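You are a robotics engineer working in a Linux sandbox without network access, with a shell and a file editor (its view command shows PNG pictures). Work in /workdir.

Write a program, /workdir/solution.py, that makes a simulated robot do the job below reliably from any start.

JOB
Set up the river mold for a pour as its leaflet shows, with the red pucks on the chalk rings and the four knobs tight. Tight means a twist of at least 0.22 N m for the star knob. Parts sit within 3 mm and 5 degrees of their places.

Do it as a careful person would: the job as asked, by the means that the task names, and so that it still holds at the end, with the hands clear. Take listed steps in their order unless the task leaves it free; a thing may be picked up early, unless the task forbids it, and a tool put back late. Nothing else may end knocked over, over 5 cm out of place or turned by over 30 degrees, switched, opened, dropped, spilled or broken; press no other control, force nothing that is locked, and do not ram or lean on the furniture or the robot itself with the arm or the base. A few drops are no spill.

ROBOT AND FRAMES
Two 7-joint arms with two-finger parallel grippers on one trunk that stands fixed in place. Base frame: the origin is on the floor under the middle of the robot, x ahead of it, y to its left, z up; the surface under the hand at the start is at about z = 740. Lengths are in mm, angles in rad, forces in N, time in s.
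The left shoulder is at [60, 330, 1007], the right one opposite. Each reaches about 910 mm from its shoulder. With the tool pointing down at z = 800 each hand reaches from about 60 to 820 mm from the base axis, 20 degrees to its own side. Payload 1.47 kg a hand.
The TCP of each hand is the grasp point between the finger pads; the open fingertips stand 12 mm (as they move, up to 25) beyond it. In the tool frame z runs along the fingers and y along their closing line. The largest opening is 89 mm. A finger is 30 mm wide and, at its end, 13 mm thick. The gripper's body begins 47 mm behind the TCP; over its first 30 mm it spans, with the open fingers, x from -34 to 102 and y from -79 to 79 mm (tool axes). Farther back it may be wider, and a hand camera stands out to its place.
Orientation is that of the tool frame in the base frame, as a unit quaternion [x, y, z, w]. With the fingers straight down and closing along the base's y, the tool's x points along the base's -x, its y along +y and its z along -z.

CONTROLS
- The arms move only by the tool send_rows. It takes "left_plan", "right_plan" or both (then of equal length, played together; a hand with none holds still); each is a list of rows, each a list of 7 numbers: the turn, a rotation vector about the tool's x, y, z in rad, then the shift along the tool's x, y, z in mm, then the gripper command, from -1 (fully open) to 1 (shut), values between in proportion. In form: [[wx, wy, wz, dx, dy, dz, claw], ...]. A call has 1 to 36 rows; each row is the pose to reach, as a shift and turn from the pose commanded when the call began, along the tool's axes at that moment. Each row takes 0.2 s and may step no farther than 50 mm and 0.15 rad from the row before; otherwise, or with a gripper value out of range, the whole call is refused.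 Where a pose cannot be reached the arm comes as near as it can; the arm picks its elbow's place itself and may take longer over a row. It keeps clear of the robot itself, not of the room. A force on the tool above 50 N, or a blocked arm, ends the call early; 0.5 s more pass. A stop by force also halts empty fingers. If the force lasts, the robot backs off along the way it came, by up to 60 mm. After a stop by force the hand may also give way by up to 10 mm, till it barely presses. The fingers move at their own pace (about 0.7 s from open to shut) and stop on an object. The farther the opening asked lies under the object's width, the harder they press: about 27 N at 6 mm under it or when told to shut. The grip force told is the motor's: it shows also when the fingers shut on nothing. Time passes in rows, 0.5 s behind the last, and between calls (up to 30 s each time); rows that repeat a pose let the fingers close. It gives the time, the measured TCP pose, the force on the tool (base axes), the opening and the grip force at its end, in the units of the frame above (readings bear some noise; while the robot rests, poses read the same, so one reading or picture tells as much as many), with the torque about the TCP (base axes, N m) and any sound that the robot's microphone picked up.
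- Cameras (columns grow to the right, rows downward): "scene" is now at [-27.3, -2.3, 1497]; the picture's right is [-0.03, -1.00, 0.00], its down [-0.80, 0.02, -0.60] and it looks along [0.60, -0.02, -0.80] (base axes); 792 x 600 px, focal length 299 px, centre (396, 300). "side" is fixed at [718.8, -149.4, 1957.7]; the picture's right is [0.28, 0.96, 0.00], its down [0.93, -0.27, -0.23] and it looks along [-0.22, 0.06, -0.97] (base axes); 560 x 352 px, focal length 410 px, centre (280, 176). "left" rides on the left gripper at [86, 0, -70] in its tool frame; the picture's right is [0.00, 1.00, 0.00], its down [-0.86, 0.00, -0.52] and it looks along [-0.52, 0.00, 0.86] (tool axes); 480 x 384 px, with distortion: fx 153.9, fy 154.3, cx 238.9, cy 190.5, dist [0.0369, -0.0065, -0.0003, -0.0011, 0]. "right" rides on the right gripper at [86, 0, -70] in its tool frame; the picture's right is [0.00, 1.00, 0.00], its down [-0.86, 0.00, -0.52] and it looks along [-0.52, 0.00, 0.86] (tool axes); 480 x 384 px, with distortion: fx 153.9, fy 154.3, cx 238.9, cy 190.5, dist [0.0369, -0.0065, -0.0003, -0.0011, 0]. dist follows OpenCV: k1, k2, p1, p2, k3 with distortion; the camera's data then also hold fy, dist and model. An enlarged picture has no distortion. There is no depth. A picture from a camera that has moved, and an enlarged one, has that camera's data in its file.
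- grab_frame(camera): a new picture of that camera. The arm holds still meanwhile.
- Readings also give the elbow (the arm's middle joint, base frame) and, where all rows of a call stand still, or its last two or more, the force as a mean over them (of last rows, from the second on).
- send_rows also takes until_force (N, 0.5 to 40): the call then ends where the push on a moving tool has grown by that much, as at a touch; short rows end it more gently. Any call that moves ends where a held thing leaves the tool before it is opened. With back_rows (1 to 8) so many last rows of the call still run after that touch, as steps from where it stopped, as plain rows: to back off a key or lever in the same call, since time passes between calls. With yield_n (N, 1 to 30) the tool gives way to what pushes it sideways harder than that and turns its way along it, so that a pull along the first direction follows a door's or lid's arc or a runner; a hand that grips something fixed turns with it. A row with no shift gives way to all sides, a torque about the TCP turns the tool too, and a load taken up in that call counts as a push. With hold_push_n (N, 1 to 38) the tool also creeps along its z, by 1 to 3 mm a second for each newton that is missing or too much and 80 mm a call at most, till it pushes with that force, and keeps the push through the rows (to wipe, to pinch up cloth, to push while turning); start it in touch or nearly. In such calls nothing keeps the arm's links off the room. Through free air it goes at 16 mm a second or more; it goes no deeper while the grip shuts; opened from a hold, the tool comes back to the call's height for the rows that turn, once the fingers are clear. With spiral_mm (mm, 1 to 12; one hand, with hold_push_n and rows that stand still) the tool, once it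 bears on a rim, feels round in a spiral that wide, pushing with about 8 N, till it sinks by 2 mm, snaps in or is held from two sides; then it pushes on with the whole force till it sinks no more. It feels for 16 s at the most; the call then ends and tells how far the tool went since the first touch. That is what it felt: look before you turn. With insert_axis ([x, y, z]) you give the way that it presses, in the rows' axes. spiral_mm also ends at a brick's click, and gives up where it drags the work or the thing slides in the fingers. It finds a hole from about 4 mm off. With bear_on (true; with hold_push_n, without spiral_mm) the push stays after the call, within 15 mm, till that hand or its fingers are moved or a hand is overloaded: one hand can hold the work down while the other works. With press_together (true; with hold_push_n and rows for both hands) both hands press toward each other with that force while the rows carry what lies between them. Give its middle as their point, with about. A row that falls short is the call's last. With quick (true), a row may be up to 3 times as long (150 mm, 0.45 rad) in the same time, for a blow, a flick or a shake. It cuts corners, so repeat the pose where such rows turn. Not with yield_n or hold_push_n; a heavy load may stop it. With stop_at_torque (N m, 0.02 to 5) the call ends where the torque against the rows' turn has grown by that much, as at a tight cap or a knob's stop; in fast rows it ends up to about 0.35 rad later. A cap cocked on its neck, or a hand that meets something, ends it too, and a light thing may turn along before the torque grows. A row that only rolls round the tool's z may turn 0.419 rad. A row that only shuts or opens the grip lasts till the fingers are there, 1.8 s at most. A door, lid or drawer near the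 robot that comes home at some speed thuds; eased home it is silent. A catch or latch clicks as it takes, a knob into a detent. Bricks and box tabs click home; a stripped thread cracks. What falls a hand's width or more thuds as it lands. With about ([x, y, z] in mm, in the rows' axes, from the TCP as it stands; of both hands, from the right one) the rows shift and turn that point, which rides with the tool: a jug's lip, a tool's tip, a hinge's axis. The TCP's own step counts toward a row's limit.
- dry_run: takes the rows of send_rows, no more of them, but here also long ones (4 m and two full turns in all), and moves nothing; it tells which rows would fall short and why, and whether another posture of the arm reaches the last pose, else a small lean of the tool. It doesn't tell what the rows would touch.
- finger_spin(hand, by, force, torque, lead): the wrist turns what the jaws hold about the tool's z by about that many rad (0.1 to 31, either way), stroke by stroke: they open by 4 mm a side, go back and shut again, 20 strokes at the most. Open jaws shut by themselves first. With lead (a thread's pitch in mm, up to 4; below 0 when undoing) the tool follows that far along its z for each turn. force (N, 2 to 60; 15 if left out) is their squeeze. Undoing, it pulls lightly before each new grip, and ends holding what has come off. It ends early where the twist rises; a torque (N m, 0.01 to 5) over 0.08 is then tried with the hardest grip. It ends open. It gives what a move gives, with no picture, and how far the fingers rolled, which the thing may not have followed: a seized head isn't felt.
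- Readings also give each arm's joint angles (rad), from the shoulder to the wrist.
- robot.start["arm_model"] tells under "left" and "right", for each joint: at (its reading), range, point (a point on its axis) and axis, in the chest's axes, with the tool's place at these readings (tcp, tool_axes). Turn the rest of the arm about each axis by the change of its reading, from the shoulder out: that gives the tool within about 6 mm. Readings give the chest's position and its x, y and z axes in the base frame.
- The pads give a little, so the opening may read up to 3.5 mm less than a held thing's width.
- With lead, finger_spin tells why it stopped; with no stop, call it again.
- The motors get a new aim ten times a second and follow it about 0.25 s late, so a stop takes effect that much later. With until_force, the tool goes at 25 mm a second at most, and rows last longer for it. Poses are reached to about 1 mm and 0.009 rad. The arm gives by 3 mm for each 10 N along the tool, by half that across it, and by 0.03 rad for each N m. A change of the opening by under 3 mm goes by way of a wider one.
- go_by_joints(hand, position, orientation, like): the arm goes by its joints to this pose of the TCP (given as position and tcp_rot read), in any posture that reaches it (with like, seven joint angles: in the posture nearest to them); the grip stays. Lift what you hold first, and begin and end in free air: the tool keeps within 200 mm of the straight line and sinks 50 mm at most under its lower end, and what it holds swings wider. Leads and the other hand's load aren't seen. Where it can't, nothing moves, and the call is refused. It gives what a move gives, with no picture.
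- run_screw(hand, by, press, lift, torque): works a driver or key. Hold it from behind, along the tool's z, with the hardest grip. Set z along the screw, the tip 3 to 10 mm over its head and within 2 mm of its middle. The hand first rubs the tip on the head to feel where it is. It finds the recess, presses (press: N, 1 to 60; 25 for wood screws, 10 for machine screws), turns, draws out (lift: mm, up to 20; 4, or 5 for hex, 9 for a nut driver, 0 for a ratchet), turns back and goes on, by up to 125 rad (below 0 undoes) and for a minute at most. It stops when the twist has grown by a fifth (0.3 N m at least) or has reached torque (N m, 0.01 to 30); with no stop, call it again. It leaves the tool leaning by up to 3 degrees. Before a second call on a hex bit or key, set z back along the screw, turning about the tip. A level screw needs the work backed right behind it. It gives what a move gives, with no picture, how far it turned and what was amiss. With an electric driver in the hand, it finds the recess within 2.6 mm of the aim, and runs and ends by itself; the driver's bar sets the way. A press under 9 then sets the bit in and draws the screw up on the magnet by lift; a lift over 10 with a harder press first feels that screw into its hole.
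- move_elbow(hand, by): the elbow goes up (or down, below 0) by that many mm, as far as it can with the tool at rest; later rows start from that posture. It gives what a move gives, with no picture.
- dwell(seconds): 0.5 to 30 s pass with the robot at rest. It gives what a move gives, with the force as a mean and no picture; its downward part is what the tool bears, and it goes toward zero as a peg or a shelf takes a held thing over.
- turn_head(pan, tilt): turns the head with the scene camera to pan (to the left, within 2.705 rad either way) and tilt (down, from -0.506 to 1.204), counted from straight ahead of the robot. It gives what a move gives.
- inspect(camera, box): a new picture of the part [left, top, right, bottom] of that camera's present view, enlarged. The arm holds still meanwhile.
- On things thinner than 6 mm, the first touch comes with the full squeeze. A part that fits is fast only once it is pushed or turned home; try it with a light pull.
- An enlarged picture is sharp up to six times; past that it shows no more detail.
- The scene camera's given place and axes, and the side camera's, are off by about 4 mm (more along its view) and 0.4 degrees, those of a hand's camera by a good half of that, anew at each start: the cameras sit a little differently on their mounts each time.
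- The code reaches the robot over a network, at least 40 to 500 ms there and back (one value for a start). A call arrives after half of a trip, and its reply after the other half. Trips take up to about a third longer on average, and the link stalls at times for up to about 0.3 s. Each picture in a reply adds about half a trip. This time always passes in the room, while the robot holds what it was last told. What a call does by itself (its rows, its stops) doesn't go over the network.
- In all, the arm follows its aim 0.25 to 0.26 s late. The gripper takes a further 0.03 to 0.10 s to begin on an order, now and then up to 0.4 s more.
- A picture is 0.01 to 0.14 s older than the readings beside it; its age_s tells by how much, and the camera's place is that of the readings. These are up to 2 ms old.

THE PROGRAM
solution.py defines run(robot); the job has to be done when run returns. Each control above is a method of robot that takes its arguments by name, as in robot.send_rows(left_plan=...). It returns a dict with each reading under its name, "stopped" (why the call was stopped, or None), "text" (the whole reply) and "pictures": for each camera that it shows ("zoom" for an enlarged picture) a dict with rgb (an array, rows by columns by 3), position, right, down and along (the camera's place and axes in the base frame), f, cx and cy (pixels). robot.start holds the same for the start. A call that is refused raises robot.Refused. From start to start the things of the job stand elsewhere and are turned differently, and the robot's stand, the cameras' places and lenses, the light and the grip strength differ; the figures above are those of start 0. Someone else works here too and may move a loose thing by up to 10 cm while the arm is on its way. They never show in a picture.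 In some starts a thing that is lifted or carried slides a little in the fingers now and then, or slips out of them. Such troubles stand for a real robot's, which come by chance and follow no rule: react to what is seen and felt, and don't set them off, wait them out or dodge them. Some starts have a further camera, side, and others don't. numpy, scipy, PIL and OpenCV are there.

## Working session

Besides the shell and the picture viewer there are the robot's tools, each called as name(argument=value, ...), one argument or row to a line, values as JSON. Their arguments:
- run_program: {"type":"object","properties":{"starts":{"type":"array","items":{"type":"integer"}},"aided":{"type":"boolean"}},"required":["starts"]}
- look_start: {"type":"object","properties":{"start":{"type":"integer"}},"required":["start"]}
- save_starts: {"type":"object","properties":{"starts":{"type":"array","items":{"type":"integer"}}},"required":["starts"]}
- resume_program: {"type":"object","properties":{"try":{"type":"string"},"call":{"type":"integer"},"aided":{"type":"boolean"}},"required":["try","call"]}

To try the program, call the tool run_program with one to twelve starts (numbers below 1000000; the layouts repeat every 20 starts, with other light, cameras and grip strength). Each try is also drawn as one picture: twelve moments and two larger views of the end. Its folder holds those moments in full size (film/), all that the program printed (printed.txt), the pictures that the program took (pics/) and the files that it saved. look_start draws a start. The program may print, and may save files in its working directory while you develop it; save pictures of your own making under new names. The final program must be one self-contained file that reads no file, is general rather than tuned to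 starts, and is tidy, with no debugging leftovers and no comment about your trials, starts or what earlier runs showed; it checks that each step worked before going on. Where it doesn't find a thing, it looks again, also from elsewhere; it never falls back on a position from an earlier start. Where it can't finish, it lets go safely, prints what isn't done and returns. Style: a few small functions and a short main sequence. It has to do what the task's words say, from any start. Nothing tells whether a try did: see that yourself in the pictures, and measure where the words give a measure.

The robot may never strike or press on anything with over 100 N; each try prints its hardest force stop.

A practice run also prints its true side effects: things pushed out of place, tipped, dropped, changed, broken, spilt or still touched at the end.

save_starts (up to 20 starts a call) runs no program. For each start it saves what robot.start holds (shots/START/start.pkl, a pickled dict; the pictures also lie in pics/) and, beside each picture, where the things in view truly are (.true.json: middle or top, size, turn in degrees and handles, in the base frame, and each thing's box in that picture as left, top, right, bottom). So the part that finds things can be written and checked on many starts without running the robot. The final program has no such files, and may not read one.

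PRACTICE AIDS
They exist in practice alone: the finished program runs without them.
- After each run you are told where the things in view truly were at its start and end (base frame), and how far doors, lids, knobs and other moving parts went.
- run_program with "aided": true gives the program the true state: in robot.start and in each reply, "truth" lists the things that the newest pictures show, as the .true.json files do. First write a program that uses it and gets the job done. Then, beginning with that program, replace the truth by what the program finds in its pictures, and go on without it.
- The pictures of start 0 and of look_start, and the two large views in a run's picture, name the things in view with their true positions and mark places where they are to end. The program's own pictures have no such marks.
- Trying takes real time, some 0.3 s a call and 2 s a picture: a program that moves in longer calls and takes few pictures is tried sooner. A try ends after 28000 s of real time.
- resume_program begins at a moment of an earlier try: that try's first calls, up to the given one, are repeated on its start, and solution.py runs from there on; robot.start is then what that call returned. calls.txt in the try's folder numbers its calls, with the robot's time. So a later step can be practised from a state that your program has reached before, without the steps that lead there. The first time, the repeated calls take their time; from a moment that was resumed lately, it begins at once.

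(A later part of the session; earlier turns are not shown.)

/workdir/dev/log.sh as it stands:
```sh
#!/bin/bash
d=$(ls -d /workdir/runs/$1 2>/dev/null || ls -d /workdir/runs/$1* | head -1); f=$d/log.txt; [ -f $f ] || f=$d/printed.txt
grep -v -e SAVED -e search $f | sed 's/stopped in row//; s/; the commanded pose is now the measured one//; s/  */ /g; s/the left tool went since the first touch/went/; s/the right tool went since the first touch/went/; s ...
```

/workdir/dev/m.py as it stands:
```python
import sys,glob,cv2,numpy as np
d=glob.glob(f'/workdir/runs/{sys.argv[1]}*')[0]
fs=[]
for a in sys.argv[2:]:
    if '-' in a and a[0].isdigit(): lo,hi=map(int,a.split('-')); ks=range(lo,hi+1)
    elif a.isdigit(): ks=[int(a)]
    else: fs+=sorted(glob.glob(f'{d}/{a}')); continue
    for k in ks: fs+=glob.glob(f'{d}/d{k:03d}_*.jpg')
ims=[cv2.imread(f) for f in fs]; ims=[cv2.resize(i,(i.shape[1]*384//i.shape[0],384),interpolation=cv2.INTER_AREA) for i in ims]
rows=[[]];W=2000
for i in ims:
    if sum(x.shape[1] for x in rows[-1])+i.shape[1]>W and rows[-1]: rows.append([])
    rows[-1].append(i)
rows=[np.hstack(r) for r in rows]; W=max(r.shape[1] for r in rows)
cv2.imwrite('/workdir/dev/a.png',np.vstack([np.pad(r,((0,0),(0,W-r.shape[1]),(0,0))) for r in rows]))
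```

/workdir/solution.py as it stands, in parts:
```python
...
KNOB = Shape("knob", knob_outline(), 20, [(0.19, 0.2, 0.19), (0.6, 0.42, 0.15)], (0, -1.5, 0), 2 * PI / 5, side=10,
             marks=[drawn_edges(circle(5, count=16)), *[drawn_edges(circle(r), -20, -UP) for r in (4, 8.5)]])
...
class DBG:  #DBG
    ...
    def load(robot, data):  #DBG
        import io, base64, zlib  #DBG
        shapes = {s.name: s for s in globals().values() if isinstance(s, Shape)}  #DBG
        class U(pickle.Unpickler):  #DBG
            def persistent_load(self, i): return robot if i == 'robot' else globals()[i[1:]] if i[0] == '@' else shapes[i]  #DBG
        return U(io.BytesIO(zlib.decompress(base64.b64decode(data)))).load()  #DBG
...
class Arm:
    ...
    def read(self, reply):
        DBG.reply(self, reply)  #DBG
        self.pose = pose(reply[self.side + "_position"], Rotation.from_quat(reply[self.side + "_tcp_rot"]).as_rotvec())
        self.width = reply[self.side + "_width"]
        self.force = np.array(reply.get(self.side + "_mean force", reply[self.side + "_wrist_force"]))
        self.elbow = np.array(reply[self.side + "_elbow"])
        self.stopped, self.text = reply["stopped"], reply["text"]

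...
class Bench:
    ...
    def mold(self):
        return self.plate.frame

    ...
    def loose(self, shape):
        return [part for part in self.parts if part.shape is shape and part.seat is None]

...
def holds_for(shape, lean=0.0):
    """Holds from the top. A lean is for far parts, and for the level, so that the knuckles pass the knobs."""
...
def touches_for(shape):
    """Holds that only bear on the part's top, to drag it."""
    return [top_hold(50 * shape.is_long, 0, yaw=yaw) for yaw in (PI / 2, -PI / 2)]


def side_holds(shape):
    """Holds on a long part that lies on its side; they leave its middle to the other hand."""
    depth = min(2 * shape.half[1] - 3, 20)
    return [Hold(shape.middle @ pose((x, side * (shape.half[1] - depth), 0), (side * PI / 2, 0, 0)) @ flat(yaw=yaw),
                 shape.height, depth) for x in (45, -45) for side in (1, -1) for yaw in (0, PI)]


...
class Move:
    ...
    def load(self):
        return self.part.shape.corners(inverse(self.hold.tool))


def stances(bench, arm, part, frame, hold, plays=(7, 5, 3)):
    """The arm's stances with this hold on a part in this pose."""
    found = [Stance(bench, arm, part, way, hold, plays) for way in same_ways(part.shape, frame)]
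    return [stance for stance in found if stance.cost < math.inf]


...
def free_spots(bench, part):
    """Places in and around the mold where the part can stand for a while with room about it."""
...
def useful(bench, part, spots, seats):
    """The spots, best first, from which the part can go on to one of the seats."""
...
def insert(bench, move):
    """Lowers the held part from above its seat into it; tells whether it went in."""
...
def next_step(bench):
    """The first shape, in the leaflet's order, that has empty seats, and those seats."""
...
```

run_program(
  starts=[19,27,29,34,37,35],
)

```text
start 19: the program ran to its end; ended at 1410 s after 676 calls; force stops 0; side effects: none; picture: runs/017_start19/film.png
truly, at the start (base frame, mm): long mold wall middle [479.0, 160.0, 762.0], turned 1.0 degrees; short mold wall middle [585.0, 452.0, 762.0], turned -92.0 degrees; walnut slab middle [463.0, -276.0, 751.0], turned 0.0 degrees; clamp bar middle [438.0, -433.0, 748.0], turned -84.0 degrees; long mold wall middle [505.0, 237.0, 762.0], turned 0.0 degrees; short mold wall middle [624.0, 365.0, 762.0], turned 91.0 degrees; walnut slab middle [455.0, -356.0, 751.0], turned 176.0 degrees; clamp bar middle [556.0, -502.0, 748.0], turned -88.0 degrees; hold-down puck middle [495.0, 327.0, 751.0], turned 53.0 degrees; hold-down puck middle [380.0, 312.0, 751.0], turned -44.0 degrees; hold-down puck middle [322.0, 105.0, 751.0], turned 23.0 degrees; hold-down puck middle [483.0, 199.0, 751.0], turned -167.0 degrees; bubble level middle [514.0, 397.0, 747.0], turned -148.0 degrees; star knob middle [700.0, 135.0, 750.0], turned 1.0 degrees; star knob middle [605.0, -61.0, 750.0], turned 104.0 degrees; star knob middle [669.0, -130.0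, 750.0], turned -90.0 degrees
truly, at the end (base frame, mm): long mold wall middle [531.0, -30.0, 775.0], turned 90.0 degrees; short mold wall middle [465.0, -166.0, 775.0], turned -90.0 degrees; walnut slab middle [501.0, -29.0, 770.0], turned 90.0 degrees; clamp bar middle [465.0, -104.0, 811.0], turned -90.0 degrees; long mold wall middle [399.0, -30.0, 775.0], turned -90.0 degrees; short mold wall middle [465.0, 106.0, 775.0], turned 90.0 degrees; walnut slab middle [428.0, -30.0, 770.0], turned -90.0 degrees; clamp bar middle [465.0, 45.0, 811.0], turned -90.0 degrees; hold-down puck middle [420.0, -104.0, 792.0], turned 4.0 degrees; hold-down puck middle [509.0, -105.0, 792.0], turned -82.0 degrees; hold-down puck middle [420.0, 45.0, 792.0], turned 24.0 degrees; hold-down puck middle [510.0, 46.0, 792.0], turned -176.0 degrees; bubble level middle [371.0, -30.0, 761.0], turned 152.0 degrees; star knob middle [375.0, -105.0, 829.0], turned -80.0 degrees; star knob middle [555.0, 45.0, 829.0], turned 64.0 degrees; star knob middle [375.0, 45.0, 829.0], turned -81.0 degrees

start 27: the program ran to its end; ended at 1544 s after 699 calls; force stops 0; side effects: none; picture: runs/017_start27/film.png
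truly, at the start (base frame, mm): long mold wall middle [598.0, 88.0, 762.0], turned -6.0 degrees; short mold wall middle [787.0, 238.0, 762.0], turned 69.0 degrees; walnut slab middle [555.0, -327.0, 751.0], turned 1.0 degrees; clamp bar middle [570.0, -498.0, 748.0], turned -105.0 degrees; long mold wall middle [605.0, 137.0, 762.0], turned 0.0 degrees; short mold wall middle [670.0, 378.0, 762.0], turned 57.0 degrees; walnut slab middle [568.0, -405.0, 751.0], turned -175.0 degrees; clamp bar middle [637.0, -587.0, 748.0], turned -94.0 degrees; hold-down puck middle [489.0, 214.0, 751.0], turned 32.0 degrees; hold-down puck middle [435.0, 180.0, 751.0], turned -169.0 degrees; hold-down puck middle [449.0, 273.0, 751.0], turned 154.0 degrees; hold-down puck middle [629.0, 282.0, 751.0], turned 80.0 degrees; bubble level middle [672.0, 195.0, 747.0], turned -113.0 degrees; star knob middle [710.0, -229.0, 750.0], turned 72.0 degrees; star knob middle [707.0, -3.0, 750.0], turned -95.0 degrees; star knob middle [750.0, -133.0, 750.0], turned -102.0 degrees
truly, at the end (base frame, mm): long mold wall middle [499.0, -130.0, 775.0], turned -90.0 degrees; short mold wall middle [565.0, -266.0, 775.0], turned 90.0 degrees; walnut slab middle [602.0, -129.0, 770.0], turned 90.0 degrees; clamp bar middle [566.0, -205.0, 811.0], turned -90.0 degrees; long mold wall middle [631.0, -130.0, 775.0], turned 90.0 degrees; short mold wall middle [565.0, 6.0, 775.0], turned 90.0 degrees; walnut slab middle [529.0, -129.0, 770.0], turned -90.0 degrees; clamp bar middle [565.0, -55.0, 811.0], turned -90.0 degrees; hold-down puck middle [611.0, -55.0, 792.0], turned 12.0 degrees; hold-down puck middle [521.0, -204.0, 792.0], turned 151.0 degrees; hold-down puck middle [520.0, -54.0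, 792.0], turned 124.0 degrees; hold-down puck middle [610.0, -204.0, 792.0], turned 30.0 degrees; bubble level middle [672.0, 195.0, 747.0], turned -113.0 degrees; star knob middle [655.0, -55.0, 829.0], turned 62.0 degrees; star knob middle [707.0, -3.0, 750.0], turned -95.0 degrees; star knob middle [475.0, -205.0, 829.0], turned -157.0 degrees
Trying again: a hand was stopped on its way.
Stopped: no hand finds a way to bring a knob to its place.
Not done: 1 of 4 knobs not in place.
Not done: 1 of 1 levels not in place.

start 29: the program ran to its end; ended at 268 s after 174 calls; force stops 0; side effects: none; picture: runs/017_start29/film.png
truly, at the start (base frame, mm): long mold wall middle [429.0, 113.0, 762.0], turned -91.0 degrees; short mold wall middle [528.0, 60.0, 762.0], turned -81.0 degrees; walnut slab middle [610.0, -350.0, 751.0], turned -7.0 degrees; clamp bar middle [626.0, -523.0, 748.0], turned -94.0 degrees; long mold wall middle [606.0, 134.0, 762.0], turned -2.0 degrees; short mold wall middle [667.0, 232.0, 762.0], turned 143.0 degrees; walnut slab middle [616.0, -452.0, 751.0], turned 179.0 degrees; clamp bar middle [692.0, -589.0, 748.0], turned -85.0 degrees; hold-down puck middle [654.0, 80.0, 751.0], turned -161.0 degrees; hold-down puck middle [491.0, 261.0, 751.0], turned -59.0 degrees; hold-down puck middle [620.0, 327.0, 751.0], turned -65.0 degrees; hold-down puck middle [486.0, 333.0, 751.0], turned 68.0 degrees; bubble level middle [796.0, 134.0, 747.0], turned 165.0 degrees; star knob middle [551.0, 243.0, 750.0], turned -107.0 degrees; star knob middle [778.0, -143.0, 750.0], turned -105.0 degrees; star knob middle [716.0, -136.0, 750.0], turned 112.0 degrees
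truly, at the end (base frame, mm): long mold wall middle [631.0, -129.0, 775.0], turned 90.0 degrees; short mold wall middle [560.0, 79.0, 746.0], turned -97.0 degrees; walnut slab middle [610.0, -350.0, 751.0], turned -7.0 degrees; clamp bar middle [626.0, -523.0, 748.0], turned -94.0 degrees; long mold wall middle [499.0, -130.0, 775.0], turned -90.0 degrees; short mold wall middle [565.0, 7.0, 775.0], turned 90.0 degrees; walnut slab middle [616.0, -452.0, 751.0], turned 179.0 degrees; clamp bar middle [692.0, -589.0, 748.0], turned -85.0 degrees; hold-down puck middle [654.0, 80.0, 751.0], turned -161.0 degrees; hold-down puck middle [491.0, 261.0, 751.0], turned -59.0 degrees; hold-down puck middle [620.0, 327.0, 751.0], turned -65.0 degrees; hold-down puck middle [486.0, 333.0, 751.0], turned 68.0 degrees; bubble level middle [796.0, 134.0, 747.0], turned 165.0 degrees; star knob middle [551.0, 243.0, 750.0], turned -107.0 degrees; star knob middle [778.0, -143.0, 750.0], turned -105.0 degrees; star knob middle [716.0, -136.0, 750.0], turned 112.0 degrees
Trying again: a hand was stopped on its way.
Stopped: no hand finds a way to bring a short wall to its place.
Not done: 1 of 2 short walls not in place.
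Not done: 2 of 2 slabs not in place.
Not done: 4 of 4 pucks not in place.
Not done: 2 of 2 clamp bars not in place.
Not done: 4 of 4 knobs not in place.
Not done: 1 of 1 levels not in place.

start 34: the program ran to its end; ended at 1630 s after 743 calls; force stops 0; side effects: none; picture: runs/017_start34/film.png
truly, at the start (base frame, mm): long mold wall middle [590.0, 79.0, 762.0], turned 7.0 degrees; short mold wall middle [393.0, 278.0, 762.0], turned 170.0 degrees; walnut slab middle [597.0, -327.0, 751.0], turned -3.0 degrees; clamp bar middle [495.0, -520.0, 748.0], turned -90.0 degrees; long mold wall middle [555.0, 137.0, 762.0], turned 0.0 degrees; short mold wall middle [735.0, 194.0, 762.0], turned -75.0 degrees; walnut slab middle [598.0, -432.0, 751.0], turned 2.0 degrees; clamp bar middle [593.0, -650.0, 748.0], turned -25.0 degrees; hold-down puck middle [381.0, 10.0, 751.0], turned 102.0 degrees; hold-down puck middle [651.0, 253.0, 751.0], turned 168.0 degrees; hold-down puck middle [512.0, 183.0, 751.0], turned 24.0 degrees; hold-down puck middle [449.0, 177.0, 751.0], turned -116.0 degrees; bubble level middle [577.0, 297.0, 747.0], turned -113.0 degrees; star knob middle [377.0, -54.0, 750.0], turned -131.0 degrees; star knob middle [656.0, -256.0, 750.0], turned -161.0 degrees; star knob middle [664.0, -53.0, 750.0], turned -11.0 degrees
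truly, at the end (base frame, mm): long mold wall middle [581.0, -130.0, 775.0], turned 90.0 degrees; short mold wall middle [516.0, 6.0, 775.0], turned 90.0 degrees; walnut slab middle [552.0, -129.0, 770.0], turned 90.0 degrees; clamp bar middle [515.0, -205.0, 811.0], turned -90.0 degrees; long mold wall middle [449.0, -130.0, 775.0], turned -90.0 degrees; short mold wall middle [515.0, -266.0, 775.0], turned -90.0 degrees; walnut slab middle [478.0, -130.0, 770.0], turned -90.0 degrees; clamp bar middle [515.0, -55.0, 811.0], turned 90.0 degrees; hold-down puck middle [561.0, -205.0, 792.0], turned 102.0 degrees; hold-down puck middle [470.0, -56.0, 792.0], turned 128.0 degrees; hold-down puck middle [561.0, -55.0, 792.0], turned 6.0 degrees; hold-down puck middle [471.0, -206.0, 792.0], turned -146.0 degrees; bubble level middle [422.0, -129.0, 761.0], turned -163.0 degrees; star knob middle [605.0, -55.0, 829.0], turned -3.0 degrees; star knob middle [605.0, -205.0, 829.0], turned -152.0 degrees; star knob middle [425.0, -55.0, 829.0], turned -8.0 degrees
Trying again: a hand was stopped as it rose.

start 37: the program ran to its end; ended at 1528 s after 701 calls; force stops 0; side effects: none; picture: runs/017_start37/film.png
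truly, at the start (base frame, mm): long mold wall middle [532.0, 91.0, 762.0], turned -2.0 degrees; short mold wall middle [509.0, 203.0, 762.0], turned -107.0 degrees; walnut slab middle [490.0, -390.0, 751.0], turned -179.0 degrees; clamp bar middle [527.0, -522.0, 748.0], turned -89.0 degrees; long mold wall middle [555.0, 137.0, 762.0], turned 0.0 degrees; short mold wall middle [545.0, 301.0, 762.0], turned 151.0 degrees; walnut slab middle [587.0, -457.0, 751.0], turned 179.0 degrees; clamp bar middle [475.0, -640.0, 748.0], turned 123.0 degrees; hold-down puck middle [428.0, 279.0, 751.0], turned -170.0 degrees; hold-down puck middle [461.0, 340.0, 751.0], turned 125.0 degrees; hold-down puck middle [630.0, 226.0, 751.0], turned 99.0 degrees; hold-down puck middle [393.0, 218.0, 751.0], turned -41.0 degrees; bubble level middle [396.0, 351.0, 747.0], turned 128.0 degrees; star knob middle [652.0, -54.0, 750.0], turned 130.0 degrees; star knob middle [697.0, -297.0, 750.0], turned 135.0 degrees; star knob middle [702.0, -148.0, 750.0], turned 85.0 degrees
truly, at the end (base frame, mm): long mold wall middle [581.0, -130.0, 775.0], turned 90.0 degrees; short mold wall middle [515.0, -266.0, 775.0], turned -90.0 degrees; walnut slab middle [551.0, -130.0, 770.0], turned 90.0 degrees; clamp bar middle [516.0, -204.0, 811.0], turned -90.0 degrees; long mold wall middle [449.0, -130.0, 775.0], turned -90.0 degrees; short mold wall middle [515.0, 6.0, 775.0], turned 90.0 degrees; walnut slab middle [478.0, -131.0, 770.0], turned -90.0 degrees; clamp bar middle [515.0, -55.0, 811.0], turned -90.0 degrees; hold-down puck middle [559.0, -55.0, 792.0], turned 160.0 degrees; hold-down puck middle [559.0, -205.0, 792.0], turned 65.0 degrees; hold-down puck middle [471.0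, -55.0, 792.0], turned 69.0 degrees; hold-down puck middle [470.0, -206.0, 792.0], turned -81.0 degrees; bubble level middle [422.0, -130.0, 761.0], turned 100.0 degrees; star knob middle [605.0, -205.0, 829.0], turned 136.0 degrees; star knob middle [605.0, -55.0, 829.0], turned 135.0 degrees; star knob middle [425.0, -205.0, 829.0], turned 65.0 degrees

start 35: the program ran to its end; ended at 1519 s after 813 calls; force stops 0; side effects: none; picture: runs/017_start35/film.png
truly, at the start (base frame, mm): long mold wall middle [679.0, 173.0, 762.0], turned 14.0 degrees; short mold wall middle [432.0, -208.0, 762.0], turned 13.0 degrees; walnut slab middle [581.0, -426.0, 751.0], turned -175.0 degrees; clamp bar middle [659.0, -602.0, 748.0], turned 99.0 degrees; long mold wall middle [590.0, 97.0, 762.0], turned 4.0 degrees; short mold wall middle [583.0, 291.0, 762.0], turned 95.0 degrees; walnut slab middle [600.0, -504.0, 751.0], turned -180.0 degrees; clamp bar middle [522.0, -689.0, 748.0], turned -104.0 degrees; hold-down puck middle [622.0, 10.0, 751.0], turned -145.0 degrees; hold-down puck middle [437.0, 287.0, 751.0], turned 68.0 degrees; hold-down puck middle [484.0, 312.0, 751.0], turned -83.0 degrees; hold-down puck middle [861.0, 33.0, 751.0], turned -112.0 degrees; bubble level middle [438.0, 183.0, 747.0], turned 24.0 degrees; star knob middle [735.0, -45.0, 750.0], turned -6.0 degrees; star knob middle [717.0, -192.0, 750.0], turned 24.0 degrees; star knob middle [733.0, -123.0, 750.0], turned 5.0 degrees
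truly, at the end (base frame, mm): long mold wall middle [631.0, -180.0, 775.0], turned 90.0 degrees; short mold wall middle [565.0, -316.0, 775.0], turned -90.0 degrees; walnut slab middle [529.0, -181.0, 770.0], turned -90.0 degrees; clamp bar middle [566.0, -104.0, 811.0], turned 90.0 degrees; long mold wall middle [499.0, -180.0, 775.0], turned -90.0 degrees; short mold wall middle [565.0, -44.0, 775.0], turned 90.0 degrees; walnut slab middle [602.0, -180.0, 770.0], turned 90.0 degrees; clamp bar middle [565.0, -256.0, 811.0], turned -90.0 degrees; hold-down puck middle [519.0, -256.0, 792.0], turned 125.0 degrees; hold-down puck middle [610.0, -105.0, 792.0], turned 38.0 degrees; hold-down puck middle [520.0, -106.0, 792.0], turned -123.0 degrees; hold-down puck middle [610.0, -255.0, 792.0], turned 157.0 degrees; bubble level middle [472.0, -179.0, 761.0], turned -7.0 degrees; star knob middle [655.0, -105.0, 829.0], turned -10.0 degrees; star knob middle [655.0, -255.0, 829.0], turned -13.0 degrees; star knob middle [475.0, -105.0, 829.0], turned -8.0 degrees
Trying again: it found no way there; nothing moved.
Trying again: a puck is not where it was.
Trying again: a puck is not where it was.
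```

```bash
cd /workdir; dev/log.sh 017_start27 | grep -E "MOVE|TROUBLE|hunted|GIVE|hand at" | tail -12;  dev/log.sh 017_start29 | tail -24; dev/log.sh 017_start35 | grep -B4 -A3 "found no way"; cat runs/017*/log.txt | grep review | awk '{k=$4" "$5; if($5=="wall"||$5=="bar"){k=$4" "$6; v=$7; s=$8} else {v=$6; s=$7}; if(v>0.7) print k, s}' | sort | awk '{k=$1" "$2; if(!(k in n)) m[k]=$3; n[k]++} END{for(k in n) print k,n[k],"min",m[k]}'; ls runs/017_start29/*.jpg | tail -3
```

```text
[568s #319] MOVE puck right [434.42 180.64 762. ] 0.0 -> [ 519.39 -203.78 803. ] 4.5
[610s #352] MOVE puck left [447.92 273.22 762. ] 0.0 -> [519.25 -53.78 803. ] 4.5
[655s #387] MOVE puck left [487.59 214.55 762. ] 0.0 -> [608.96 -53.86 803. ] 4.6
[698s #420] MOVE puck left [627.76 283.24 762. ] 0.0 -> [563.64 95.71 762. ] 2.6
[741s #449] MOVE puck right [563.76 95.93 762.14] 0.0 -> [ 609.2 -203.86 803. ] 4.6
[799s #491] MOVE clamp bar right [ 569.44 -497.48 756. ] 0.0 -> [ 563.99 -204.28 819. ] 2.6
[835s #519] MOVE clamp bar right [ 635.94 -586.44 756. ] 0.0 -> [563.81 -54.28 819. ] 2.8
[886s #557] MOVE knob right [ 709.96 -228.84 760. ] 0.0 -> [653.81 -54.18 846. ] 2.6
[1095s #597] MOVE knob right [ 432.37 -125.85 760. ] 0.0 -> [ 653.99 -204.18 846. ] 4.1
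[1289s #628] MOVE knob right [ 747.5 -132.12 760. ] 0.0 -> [ 634.23 -419.2 760. ] 4.6
[1331s #656] MOVE knob right [ 632.88 -418.78 759.96] 0.0 -> [ 473.99 -204.39 846. ] 2.7
[1538s #696] GIVE UP no hand finds a way to bring a knob to its place
[190s #133] check 0.84 0.84 moved [-0.1 0.1 -0.1 0. 2.3 1.1] 43 off [-0.7 0.1 0.3 -5. 7.6 0.5] at [564.37 6.93 797.25]
[190s #133] MOVE short wall right [527.82 61.14 784. ] 0.0 -> [ 564.3 -265.21 797. ] 8.1
[202s #142] sight short wall 0.72 [1.3 0.9 0. 0. 0. 3.9] 44
[206s #144] sight short wall 0.79 [ 0.2 -1.9 0. 0. 0. -0.9] 45
[209s #147] at grasp [-0.1 2.4 0.5 -1.8 -2.1 -4.3]
[210s #148] width 12.1
[214s #151] > right stopped (right hand): the held thing left the tool [2.7, -2.5, 1.4] [0.26, 0.27, -0.01]
[214s #151] TROUBLE a hand was stopped on its way
[218s #154] hand at [563.2 58.9 909. ]
[223s #156] review slab loose 1.0 0.78 [-0. -0. 0. 0. 0. -0.1]
[223s #156] review slab loose 1.0 0.76 [-0.2 0. 0. 0. 0. 0.5]
[223s #156] review puck loose 1.0 1.0 [ 0. -0. 0. 0. 0. 0.]
[223s #156] review puck loose 1.0 0.98 [ 0. 0. 0. 0. 0. -0.]
[223s #156] review puck loose 1.0 0.98 [-0.1 -0.1 0. 0. 0. -0. ]
[223s #156] review puck loose 1.0 0.98 [ 0.1 0.1 0. 0. 0. -0. ]
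[223s #156] review clamp bar loose 1.0 0.91 [ 0. -0. 0. 0. 0. -0.4]
[223s #156] review clamp bar loose 1.0 0.89 [-0.1 0. -0. 0. 0. -0.4]
[223s #156] review knob loose 1.0 0.81 [ -0.2 0.2 0. 0. 0. -11. ]
[223s #156] review knob loose 1.0 0.8 [-0.1 0. 0. 0. 0. -4.8]
[223s #156] review knob loose 1.0 0.78 [-0.1 0.1 0. 0. 0. -4.4]
[223s #156] review knob loose 1.0 0.78 [-0.2 0.1 -0. 0. 0. 2.5]
[223s #156] review level loose 1.0 0.68 [ 0.5 0.2 0. 0. 0. -0. ]
[268s #174] hunted short wall 0.61 [559.28 79.67 742.8 ] 1.56 47
[268s #174] GIVE UP no hand finds a way to bring a short wall to its place
[480s #415] sight puck 0.49 [-2.1 -0.3 0. 0. 0. -0. ] 142
[484s #417] sight puck 0.63 [1.4 0.6 0. 0. 0. 0. ] 143
[487s #420] at grasp [-1.2 0.8 -0.5 1.1 3.6 2.6]
[488s #421] width 26.1
[491s #423] TROUBLE it found no way there; nothing moved
[492s #425] watch 0.95 0.95 moved [ 0.3 0.2 0.9 0. 0. -0. ] 145 off [ -0.3 0.7 124.7 1.4 -6.9 -1.2]
[498s #429] watch 0.94 0.94 moved [ 0. -0. 0.3 0. 0. -0. ] 147 off [ 0.5 -1.4 5.6 1.9 3.8 2.4]
[499s #433] watch 0.93 0.93 moved [ 0. -0. 0.2 0. 0. -0. ] 149 off [-0.6 -0.5 1.9 0.2 -1. -2.3]
puck seated 29 min 0.69
knob loose 39 min 0.7
slab seated 9 min 0.73
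level seated 4 min 0.73
slab loose 2 min 0.76
puck loose 8 min 0.98
clamp loose 20 min 0.79
level loose 11 min 0.68
runs/017_start29/d045_sight.jpg
runs/017_start29/d046_far.jpg
runs/017_start29/d047_near.jpg
```

```bash
cd /workdir; python3 dev/m.py 017_start29 46 47; dev/log.sh 017_start27 | grep -E "MOVE|TROUBLE|hunted|GIVE|hand at|^\[[0-9]*s #[0-9]*\] mold" | head -12; dev/log.sh 017_start35 | grep -E "MOVE puck|TROUBLE|hunted|GIVE|hand at"; grep -h "mold \[" runs/017*/log.txt | cut -c1-70; ls runs/017_start27/state* | tail -3; cat > dev/st.py <<'E'
import sys,glob,pickle,time,zlib,base64
exec(open('/workdir/solution.py').read())
DBG.say=lambda *a:0
class R: pass
def state(g):
    f=sorted(glob.glob('/workdir/runs/'+g),key=lambda s:int(s.split('_')[-1][:-4]))[-1]
    return DBG.load(R(),base64.b64encode(zlib.compress(open(f,'rb').read())))
E
python3 - <<'E'
import sys; sys.path.insert(0,'/workdir/dev')
from st import *
for g in ('017_start27/state*','017_start29/state*'):
    b=state(g); print(b.mold[:2,3], b.leaflet[:2,3]); print([(p.shape.name,p.frame[:3,3].round()) for p in b.parts if not p.seat])
    sh,seats=next_step(b); p=b.loose(sh)[0]
    print([s.frame[:3,3] for s in seats]); print(len(list(free_spots(b,p))), len(useful(b,p,free_spots(b,p),seats)))
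    for hs in ([holds_for(sh,l) for l in (0,.25,.5,.75,.9)]+[touches_for(sh)] if sh is KNOB else [side_holds(sh)]):
        print([(a.side,sum(len(stances(b,a,p,p.frame,h)) for h in hs)) for a in b.arms])
print(p.frame)
E
```

```text
[62s #31] mold [ 563.9 -129.28 759. ] 0.001140743639788334 head [-0.02 -1.47 8.17 -7.17 5.32 -2.6 ]
[137s #50] hunted knob 0.58 [ 709.96 -228.84 750. ] 0.0 11
[137s #50] MOVE long wall left [596.97 88.82 784. ] 0.0 -> [ 497.9 -129.36 797. ] 2.8
[192s #77] MOVE long wall right [603.99 137.75 784. ] 0.0 -> [ 629.9 -129.21 797. ] 4.8
[242s #110] MOVE short wall left [668.96 378.55 784. ] 0.0 -> [563.75 6.72 797. ] 2.9
[289s #142] MOVE short wall left [785.92 239.04 784. ] 0.0 -> [563.57 160.71 784. ] 5.7
[332s #172] MOVE short wall right [563.39 160.91 783.03] 0.01 -> [ 564.06 -265.28 797. ] 3.2
[381s #205] MOVE slab right [ 566.01 -403.96 762. ] 0.0 -> [ 545. -129.31 781. ] 6.4
[422s #234] MOVE drag slab left [ 544.55 -128.92 780.59] 0.0 -> [ 525. -129.33 781. ] 3.0
[448s #248] MOVE slab right [ 555.83 -325.65 762. ] 0.0 -> [ 582.8 -129.26 781. ] 16.0
[474s #265] TROUBLE a hand was stopped on its way
[479s #268] hand at [ 542.3 -279.9 901. ]
[351s #288] MOVE puck left [485.02 311.41 762. ] 0.0 -> [ 519.57 -105.39 803. ] 4.5
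[393s #331] MOVE puck right [622.03 9.74 762. ] 0.0 -> [ 519.4 -255.39 803. ] 4.8
[433s #375] MOVE puck left [437.38 287.31 762. ] 0.0 -> [ 609.34 -105.14 803. ] 5.0
[465s #409] MOVE puck left [861.7 32.39 762. ] 0.0 -> [494.77 110.07 762. ] 9.3
[491s #423] TROUBLE it found no way there; nothing moved
[503s #439] hand at [851.19 31.76 771.92]
[509s #442] MOVE puck left [862.9 31.64 762. ] 0.0 -> [564.77 110.01 762. ] 9.4
[524s #448] TROUBLE a puck is not where it was
[524s #448] hand at [852.85 34.76 892.51]
[528s #451] MOVE puck left [862.87 31.65 762. ] 0.0 -> [634.72 44.95 762. ] 9.4
[568s #480] MOVE puck right [635.65 44.58 765.72] 0.0 -> [ 609.31 -255.14 803. ] 4.5
[584s #491] TROUBLE a puck is not where it was
[584s #491] hand at [634.62 45.44 798.88]
[590s #495] MOVE puck right [635.96 44.17 762. ] 0.0 -> [ 609.31 -255.14 803. ] 4.8
[54s #31] mold [465.35 -29.39 759.  ] 0.00022649408447737523 head [-4.
[62s #31] mold [ 563.9  -129.28  759.  ] 0.001140743639788334 head [-0
[51s #31] mold [ 564.68 -129.21  759.  ] -0.0027817065447975787 head [
[52s #31] mold [ 514.34 -129.94  759.  ] 0.0012101210051454754 head [-
[51s #31] mold [ 564.53 -179.99  759.  ] -0.0008302677957440107 head [
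[51s #31] mold [ 515.37 -129.49  759.  ] -0.0007714579861246857 head [
runs/017_start27/state_658.pkl
runs/017_start27/state_698.pkl
runs/017_start27/state_79.pkl
[ 563.9  -129.28] [ 823.9  -119.28]
[('knob', array([705.,  -2., 760.])), ('level', array([671., 195., 755.]))]
[array([473.81, -54.39, 839.  ])]
11 11
[('left', 0), ('right', 0)]
[('left', 0), ('right', 0)]
[('left', 0), ('right', 0)]
[('left', 0), ('right', 0)]
[('left', 0), ('right', 0)]
[('left', 0), ('right', 0)]
[ 564.68 -129.21] [874.68 -75.21]
[('slab', array([ 614., -451.,  762.])), ('slab', array([ 608., -349.,  762.])), ('puck', array([487., 334., 762.])), ('puck', array([622., 327., 762.])), ('puck', array([655.,  81., 762.])), ('puck', array([492., 262., 762.])), ('clamp bar', array([ 690., -589.,  756.])), ('clamp bar', array([ 624., -522.,  756.])), ('knob', array([ 776., -143.,  760.])), ('knob', array([551., 242., 760.])), ('knob', array([ 715., -135.,  760.])), ('knob', array([ 752., -239.,  760.])), ('level', array([797., 134., 755.])), ('short wall', array([557.,  58., 743.]))]
[array([ 564.3 , -265.21,  797.  ])]
13 11
[('left', 0), ('right', 0)]
[[ -0.99   0.01  -0.12 556.61]
 [  0.12  -0.01  -0.99  57.83]
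 [ -0.01  -1.     0.01 743.  ]
 [  0.     0.     0.     1.  ]]
```

View /workdir/dev/a.png

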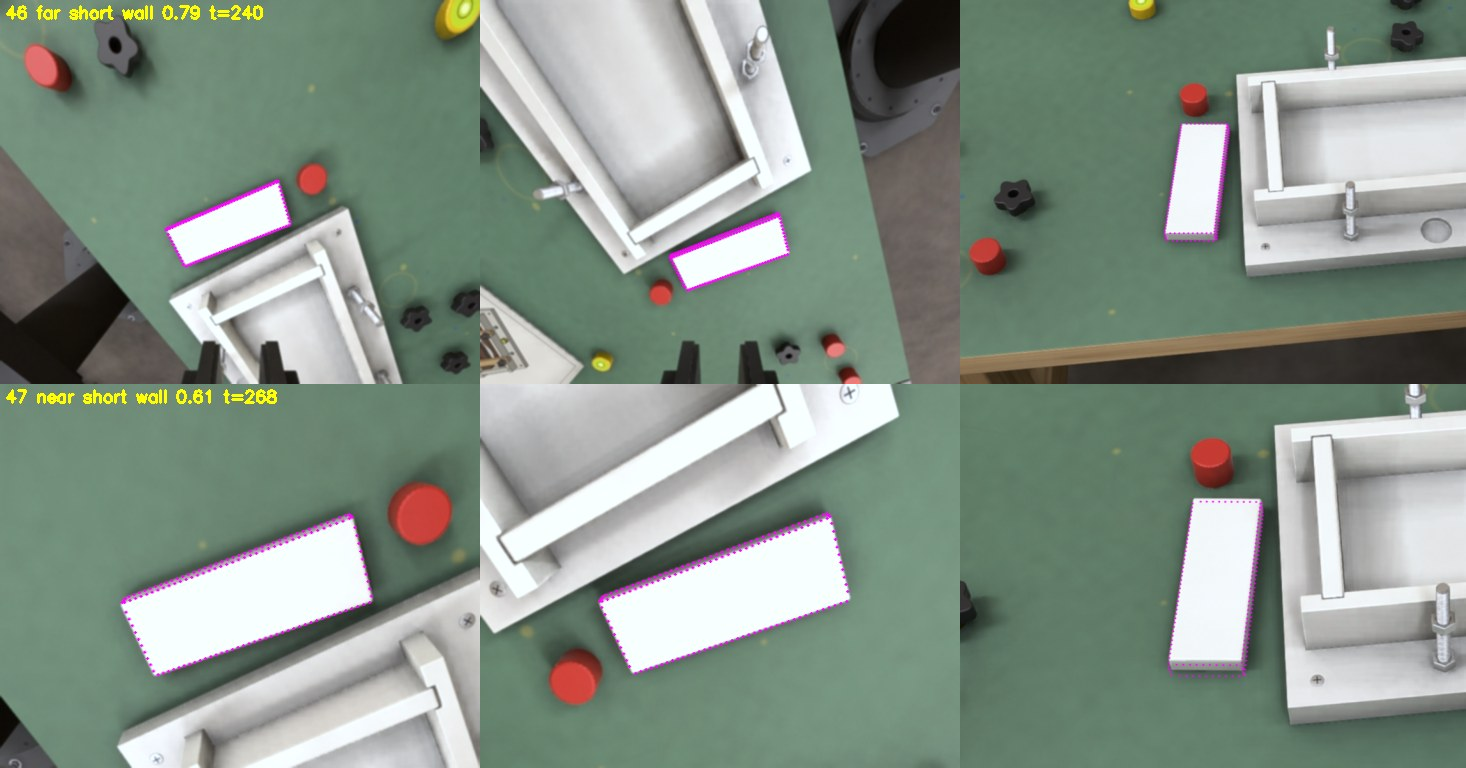

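```bash
cd /workdir; sed -n '422,426p' runs/017_start35/calls.txt | cut -c1-420; dev/log.sh 017_start35 | grep -E "sight puck" | tail -6; python3 -c "
import pickle; s=pickle.load(open('shots/0/start.pkl','rb')); print([j['range'] for j in s['arm_model']['left']['joints']] if 'joints' in s['arm_model']['left'] else s['arm_model']['left'])"; python3 dev/m.py 017_start35 142 143 150 151 152 160 161 162
```

```text
422 490.9 s send_rows
423 491.7 s go_by_joints
424 491.8 s inspect
425 491.9 s inspect
426 492.0 s inspect
[543s #457] sight puck 0.47 [-0.6 0.2 -0. 0. 0. -0. ] 151
[547s #459] sight puck 0.76 [-0. -0.3 0. 0. 0. 0. ] 152
[580s #489] sight puck 0.75 [ 2.1 0.2 0. 0. 0. -0. ] 161
[584s #491] sight puck 0.41 [ 0.5 0.8 0. 0. 0. -0. ] 162
[599s #501] sight puck 0.75 [-0.2 0.5 0. 0. 0. -0. ] 163
[603s #503] sight puck 0.77 [ 0.1 -0.1 -0. 0. 0. -0. ] 164Traceback (most recent call last):
  File "<string>", line 2, in <module>
    import pickle; s=pickle.load(open('shots/0/start.pkl','rb')); print([j['range'] for j in s['arm_model']['left']['joints']] if 'joints' in s['arm_model']['left'] else s['arm_model']['left'])
                                                                                                                                              ~^^^^^^^^^^^^^
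KeyError: 'arm_model'
```

View /workdir/dev/a.png

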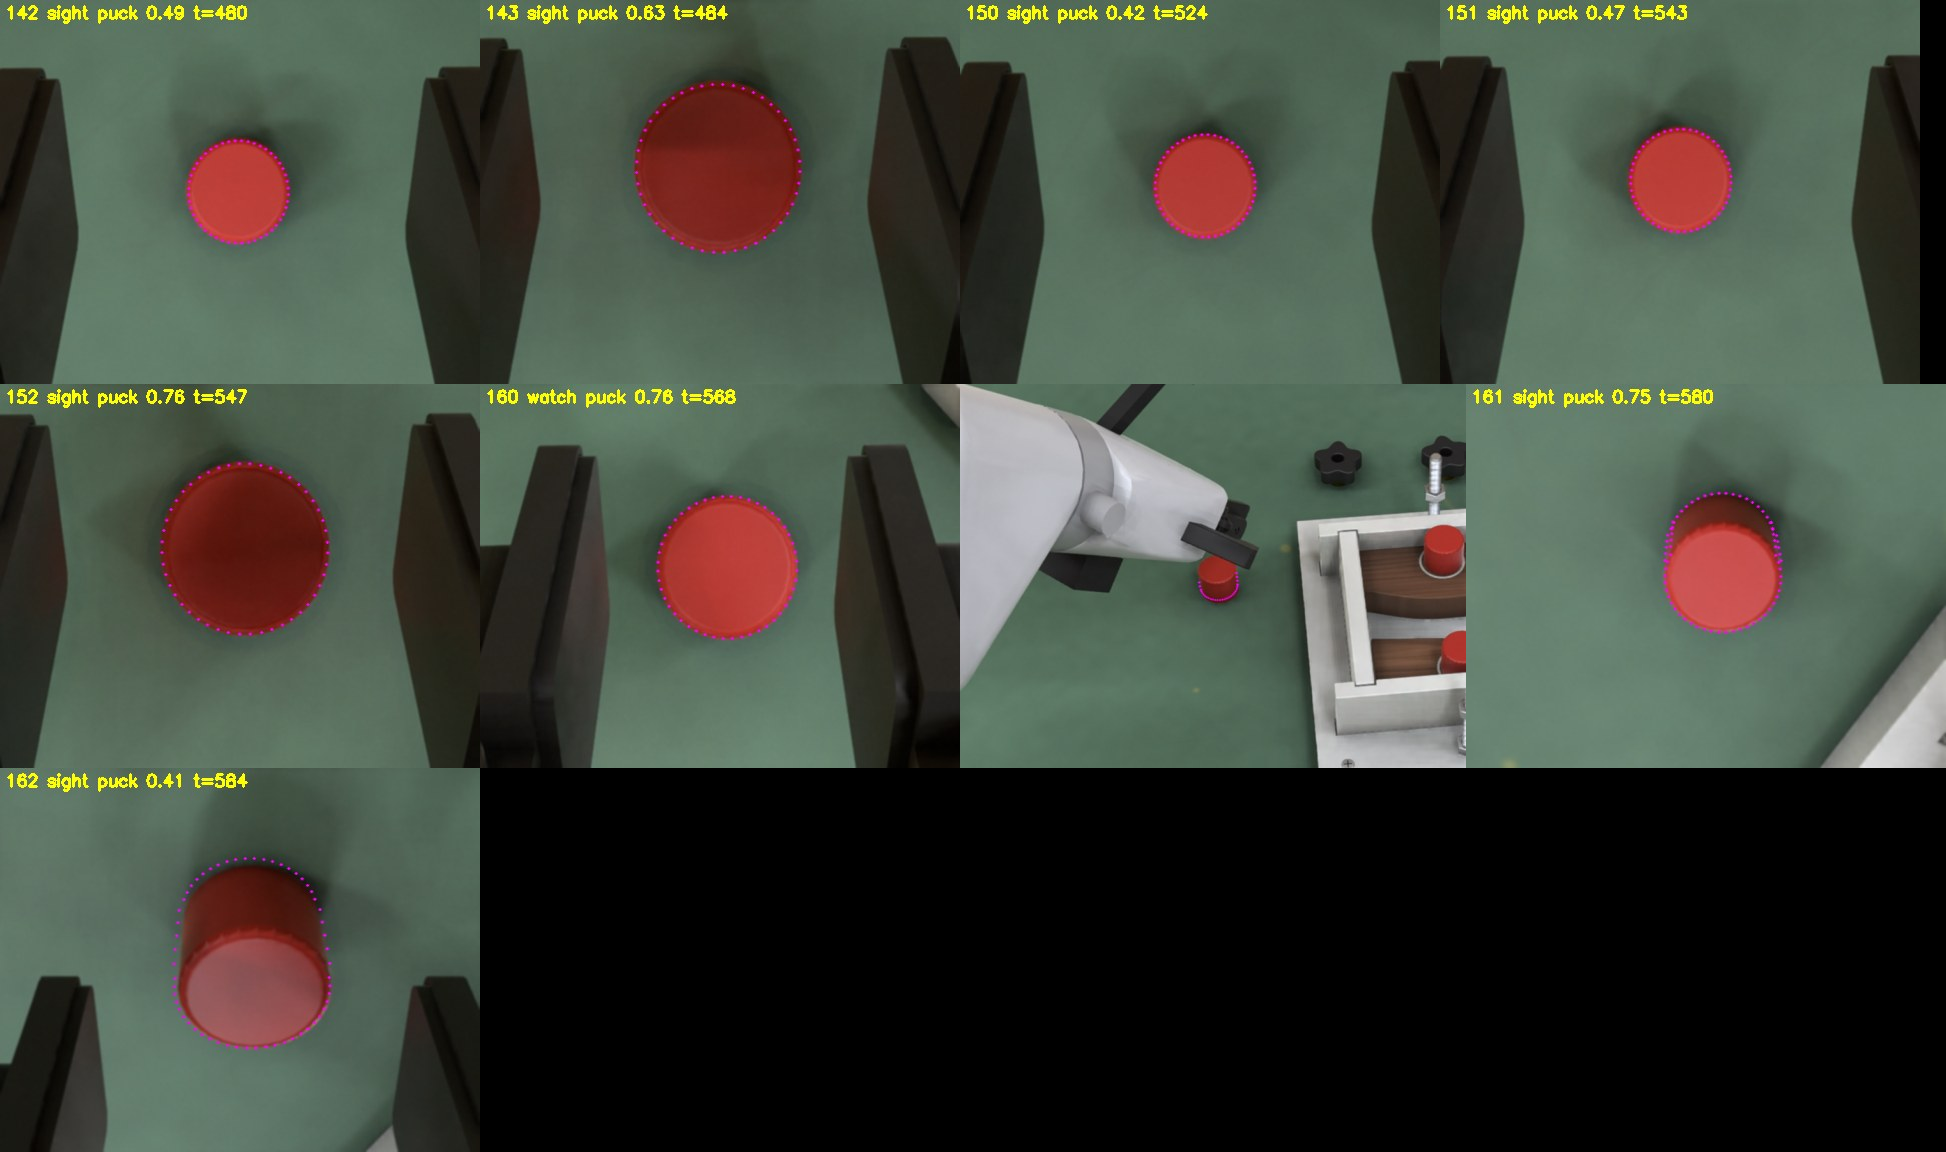

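```bash
cd /workdir; for d in runs/014* runs/015* runs/017*; do f=$d/log.txt; [ -f $f ] || f=$d/printed.txt; grep -B1 "not where it was" $f | grep sight | cut -c1-90; done; for s in long short slab puck clamp knob level; do echo $s $(cat runs/017*/log.txt | grep "sight $s" | sed 's/ wall//; s/ bar//' | awk '{print $5}' | sort -n | head -8); done; cat > /tmp/x.py <<'E'
def run(robot):
    m=robot.start['arm_model']['left']; print({k:(v if k!='joints' else [j['range'] for j in v]) for k,v in m.items()} if isinstance(m,dict) else [j.get('range') for j in m])
E
cp /tmp/x.py solution.py
```

```text
[235s #176] sight slab 0.03 [0.2 1.7 0.  0.  0.  3.2] 59
[262s #213] sight slab 0.05 [ 0.  -0.1  0.   0.   0.   0.3] 72
[233s #180] sight slab 0.08 [-0.7 -1.1  0.   0.   0.  -4.1] 59
[93s #39] sight long wall 0.14 [-0.1 -0.5  0.   0.   0.  -3.7] 11
[572s #488] sight clamp bar 0.4 [-0.6  0.4  0.   0.   0.  -0.5] 171
[228s #176] sight slab 0.09 [1.1 0.1 0.  0.  0.  1.1] 59
[430s #351] sight puck 0.37 [-1.3  0.5  0.   0.   0.   0. ] 114
[524s #448] sight puck 0.42 [-1.4  0.2  0.   0.   0.   0. ] 150
[584s #491] sight puck 0.41 [ 0.5  0.8  0.   0.   0.  -0. ] 162
long 0.61 0.72 0.74 0.75 0.75 0.76 0.79 0.86
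short 0.68 0.72 0.77 0.78 0.79 0.84 0.84 0.86
slab 0.63 0.65 0.65 0.68 0.68 0.68 0.69 0.69
puck 0.41 0.42 0.47 0.49 0.49 0.63 0.65 0.66
clamp 0.61 0.67 0.73 0.85 0.87 0.88 0.9 0.93
knob 0.5 0.51 0.52 0.53 0.57 0.58 0.58 0.58
level 0.64 0.66 0.68 0.7 0.74 0.75 0.87 0.89
```

run_program(
  starts=[0],
  aided=true,
)

```text
start 0: the program ran to its end; ended at 0 s after 0 calls; force stops 0; side effects: none; picture: runs/018_start0/film.png
truly, at the start (base frame, mm): long mold wall middle [552.0, 167.0, 762.0], turned 8.0 degrees; short mold wall middle [526.0, 296.0, 762.0], turned -90.0 degrees; walnut slab middle [499.0, -283.0, 751.0], turned -3.0 degrees; clamp bar middle [550.0, -477.0, 748.0], turned 95.0 degrees; long mold wall middle [621.0, 241.0, 762.0], turned 0.0 degrees; short mold wall middle [473.0, 448.0, 762.0], turned -171.0 degrees; walnut slab middle [579.0, -381.0, 751.0], turned 177.0 degrees; clamp bar middle [522.0, -568.0, 748.0], turned 89.0 degrees; hold-down puck middle [394.0, 268.0, 751.0], turned -28.0 degrees; hold-down puck middle [592.0, 349.0, 751.0], turned 151.0 degrees; hold-down puck middle [722.0, 369.0, 751.0], turned -177.0 degrees; hold-down puck middle [368.0, 171.0, 751.0], turned -3.0 degrees; bubble level middle [522.0, 363.0, 747.0], turned -8.0 degrees; star knob middle [695.0, -13.0, 750.0], turned 96.0 degrees; star knob middle [738.0, 75.0, 750.0], turned -113.0 degrees; star knob middle [756.0, -224.0, 750.0], turned -169.0 degrees
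truly, at the end (base frame, mm): long mold wall middle [552.0, 167.0, 762.0], turned 8.0 degrees; short mold wall middle [526.0, 296.0, 762.0], turned -90.0 degrees; walnut slab middle [499.0, -283.0, 751.0], turned -3.0 degrees; clamp bar middle [550.0, -477.0, 748.0], turned 95.0 degrees; long mold wall middle [621.0, 241.0, 762.0], turned 0.0 degrees; short mold wall middle [473.0, 448.0, 762.0], turned -171.0 degrees; walnut slab middle [579.0, -381.0, 751.0], turned 177.0 degrees; clamp bar middle [522.0, -568.0, 748.0], turned 89.0 degrees; hold-down puck middle [394.0, 268.0, 751.0], turned -28.0 degrees; hold-down puck middle [592.0, 349.0, 751.0], turned 151.0 degrees; hold-down puck middle [722.0, 369.0, 751.0], turned -177.0 degrees; hold-down puck middle [368.0, 171.0, 751.0], turned -3.0 degrees; bubble level middle [522.0, 363.0, 747.0], turned -8.0 degrees; star knob middle [695.0, -13.0, 750.0], turned 96.0 degrees; star knob middle [738.0, 75.0, 750.0], turned -113.0 degrees; star knob middle [756.0, -224.0, 750.0], turned -169.0 degrees
{'at': [0.7107, -0.27681, -0.06894, 1.92824, -0.01885, 1.48964, -2.4953], 'range': [[-3.05433, 3.05433], [-2.02458, 2.05949], [-3.05433, 3.05433], [-0.05236, 3.15905], [-3.05433, 3.05433], [-1.65806, 3.10669], [-3.05433, 3.05433]], 'point': [[60.0, 330.0, 0.0], [60.0, 330.0, 0.0], [-0.7, 382.2, 281.8], [39.9, 352.1, 296.2], [318.4, 144.0, 345.6], [318.4, 144.0, 345.6], [379.1, 98.3, 248.6]], 'axis': [[0.0, 0.0, -1.0], [0.6523, 0.7579, 0.0], [0.2071, -0.1783, -0.9619], [0.6005, 0.7994, -0.0188], [-0.796, 0.5999, 0.0811], [0.6019, 0.7986, 0.0], [0.0001, 0.0, 1.0]], 'slides': [False, False, False, False, False, False, False], 'tcp': [379.1, 98.3, 98.8], 'tool_axes': [[-1.0, -0.0004, 0.0001], [-0.0004, 1.0, 0.0], [-0.0001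, 0.0, -1.0]]}
```

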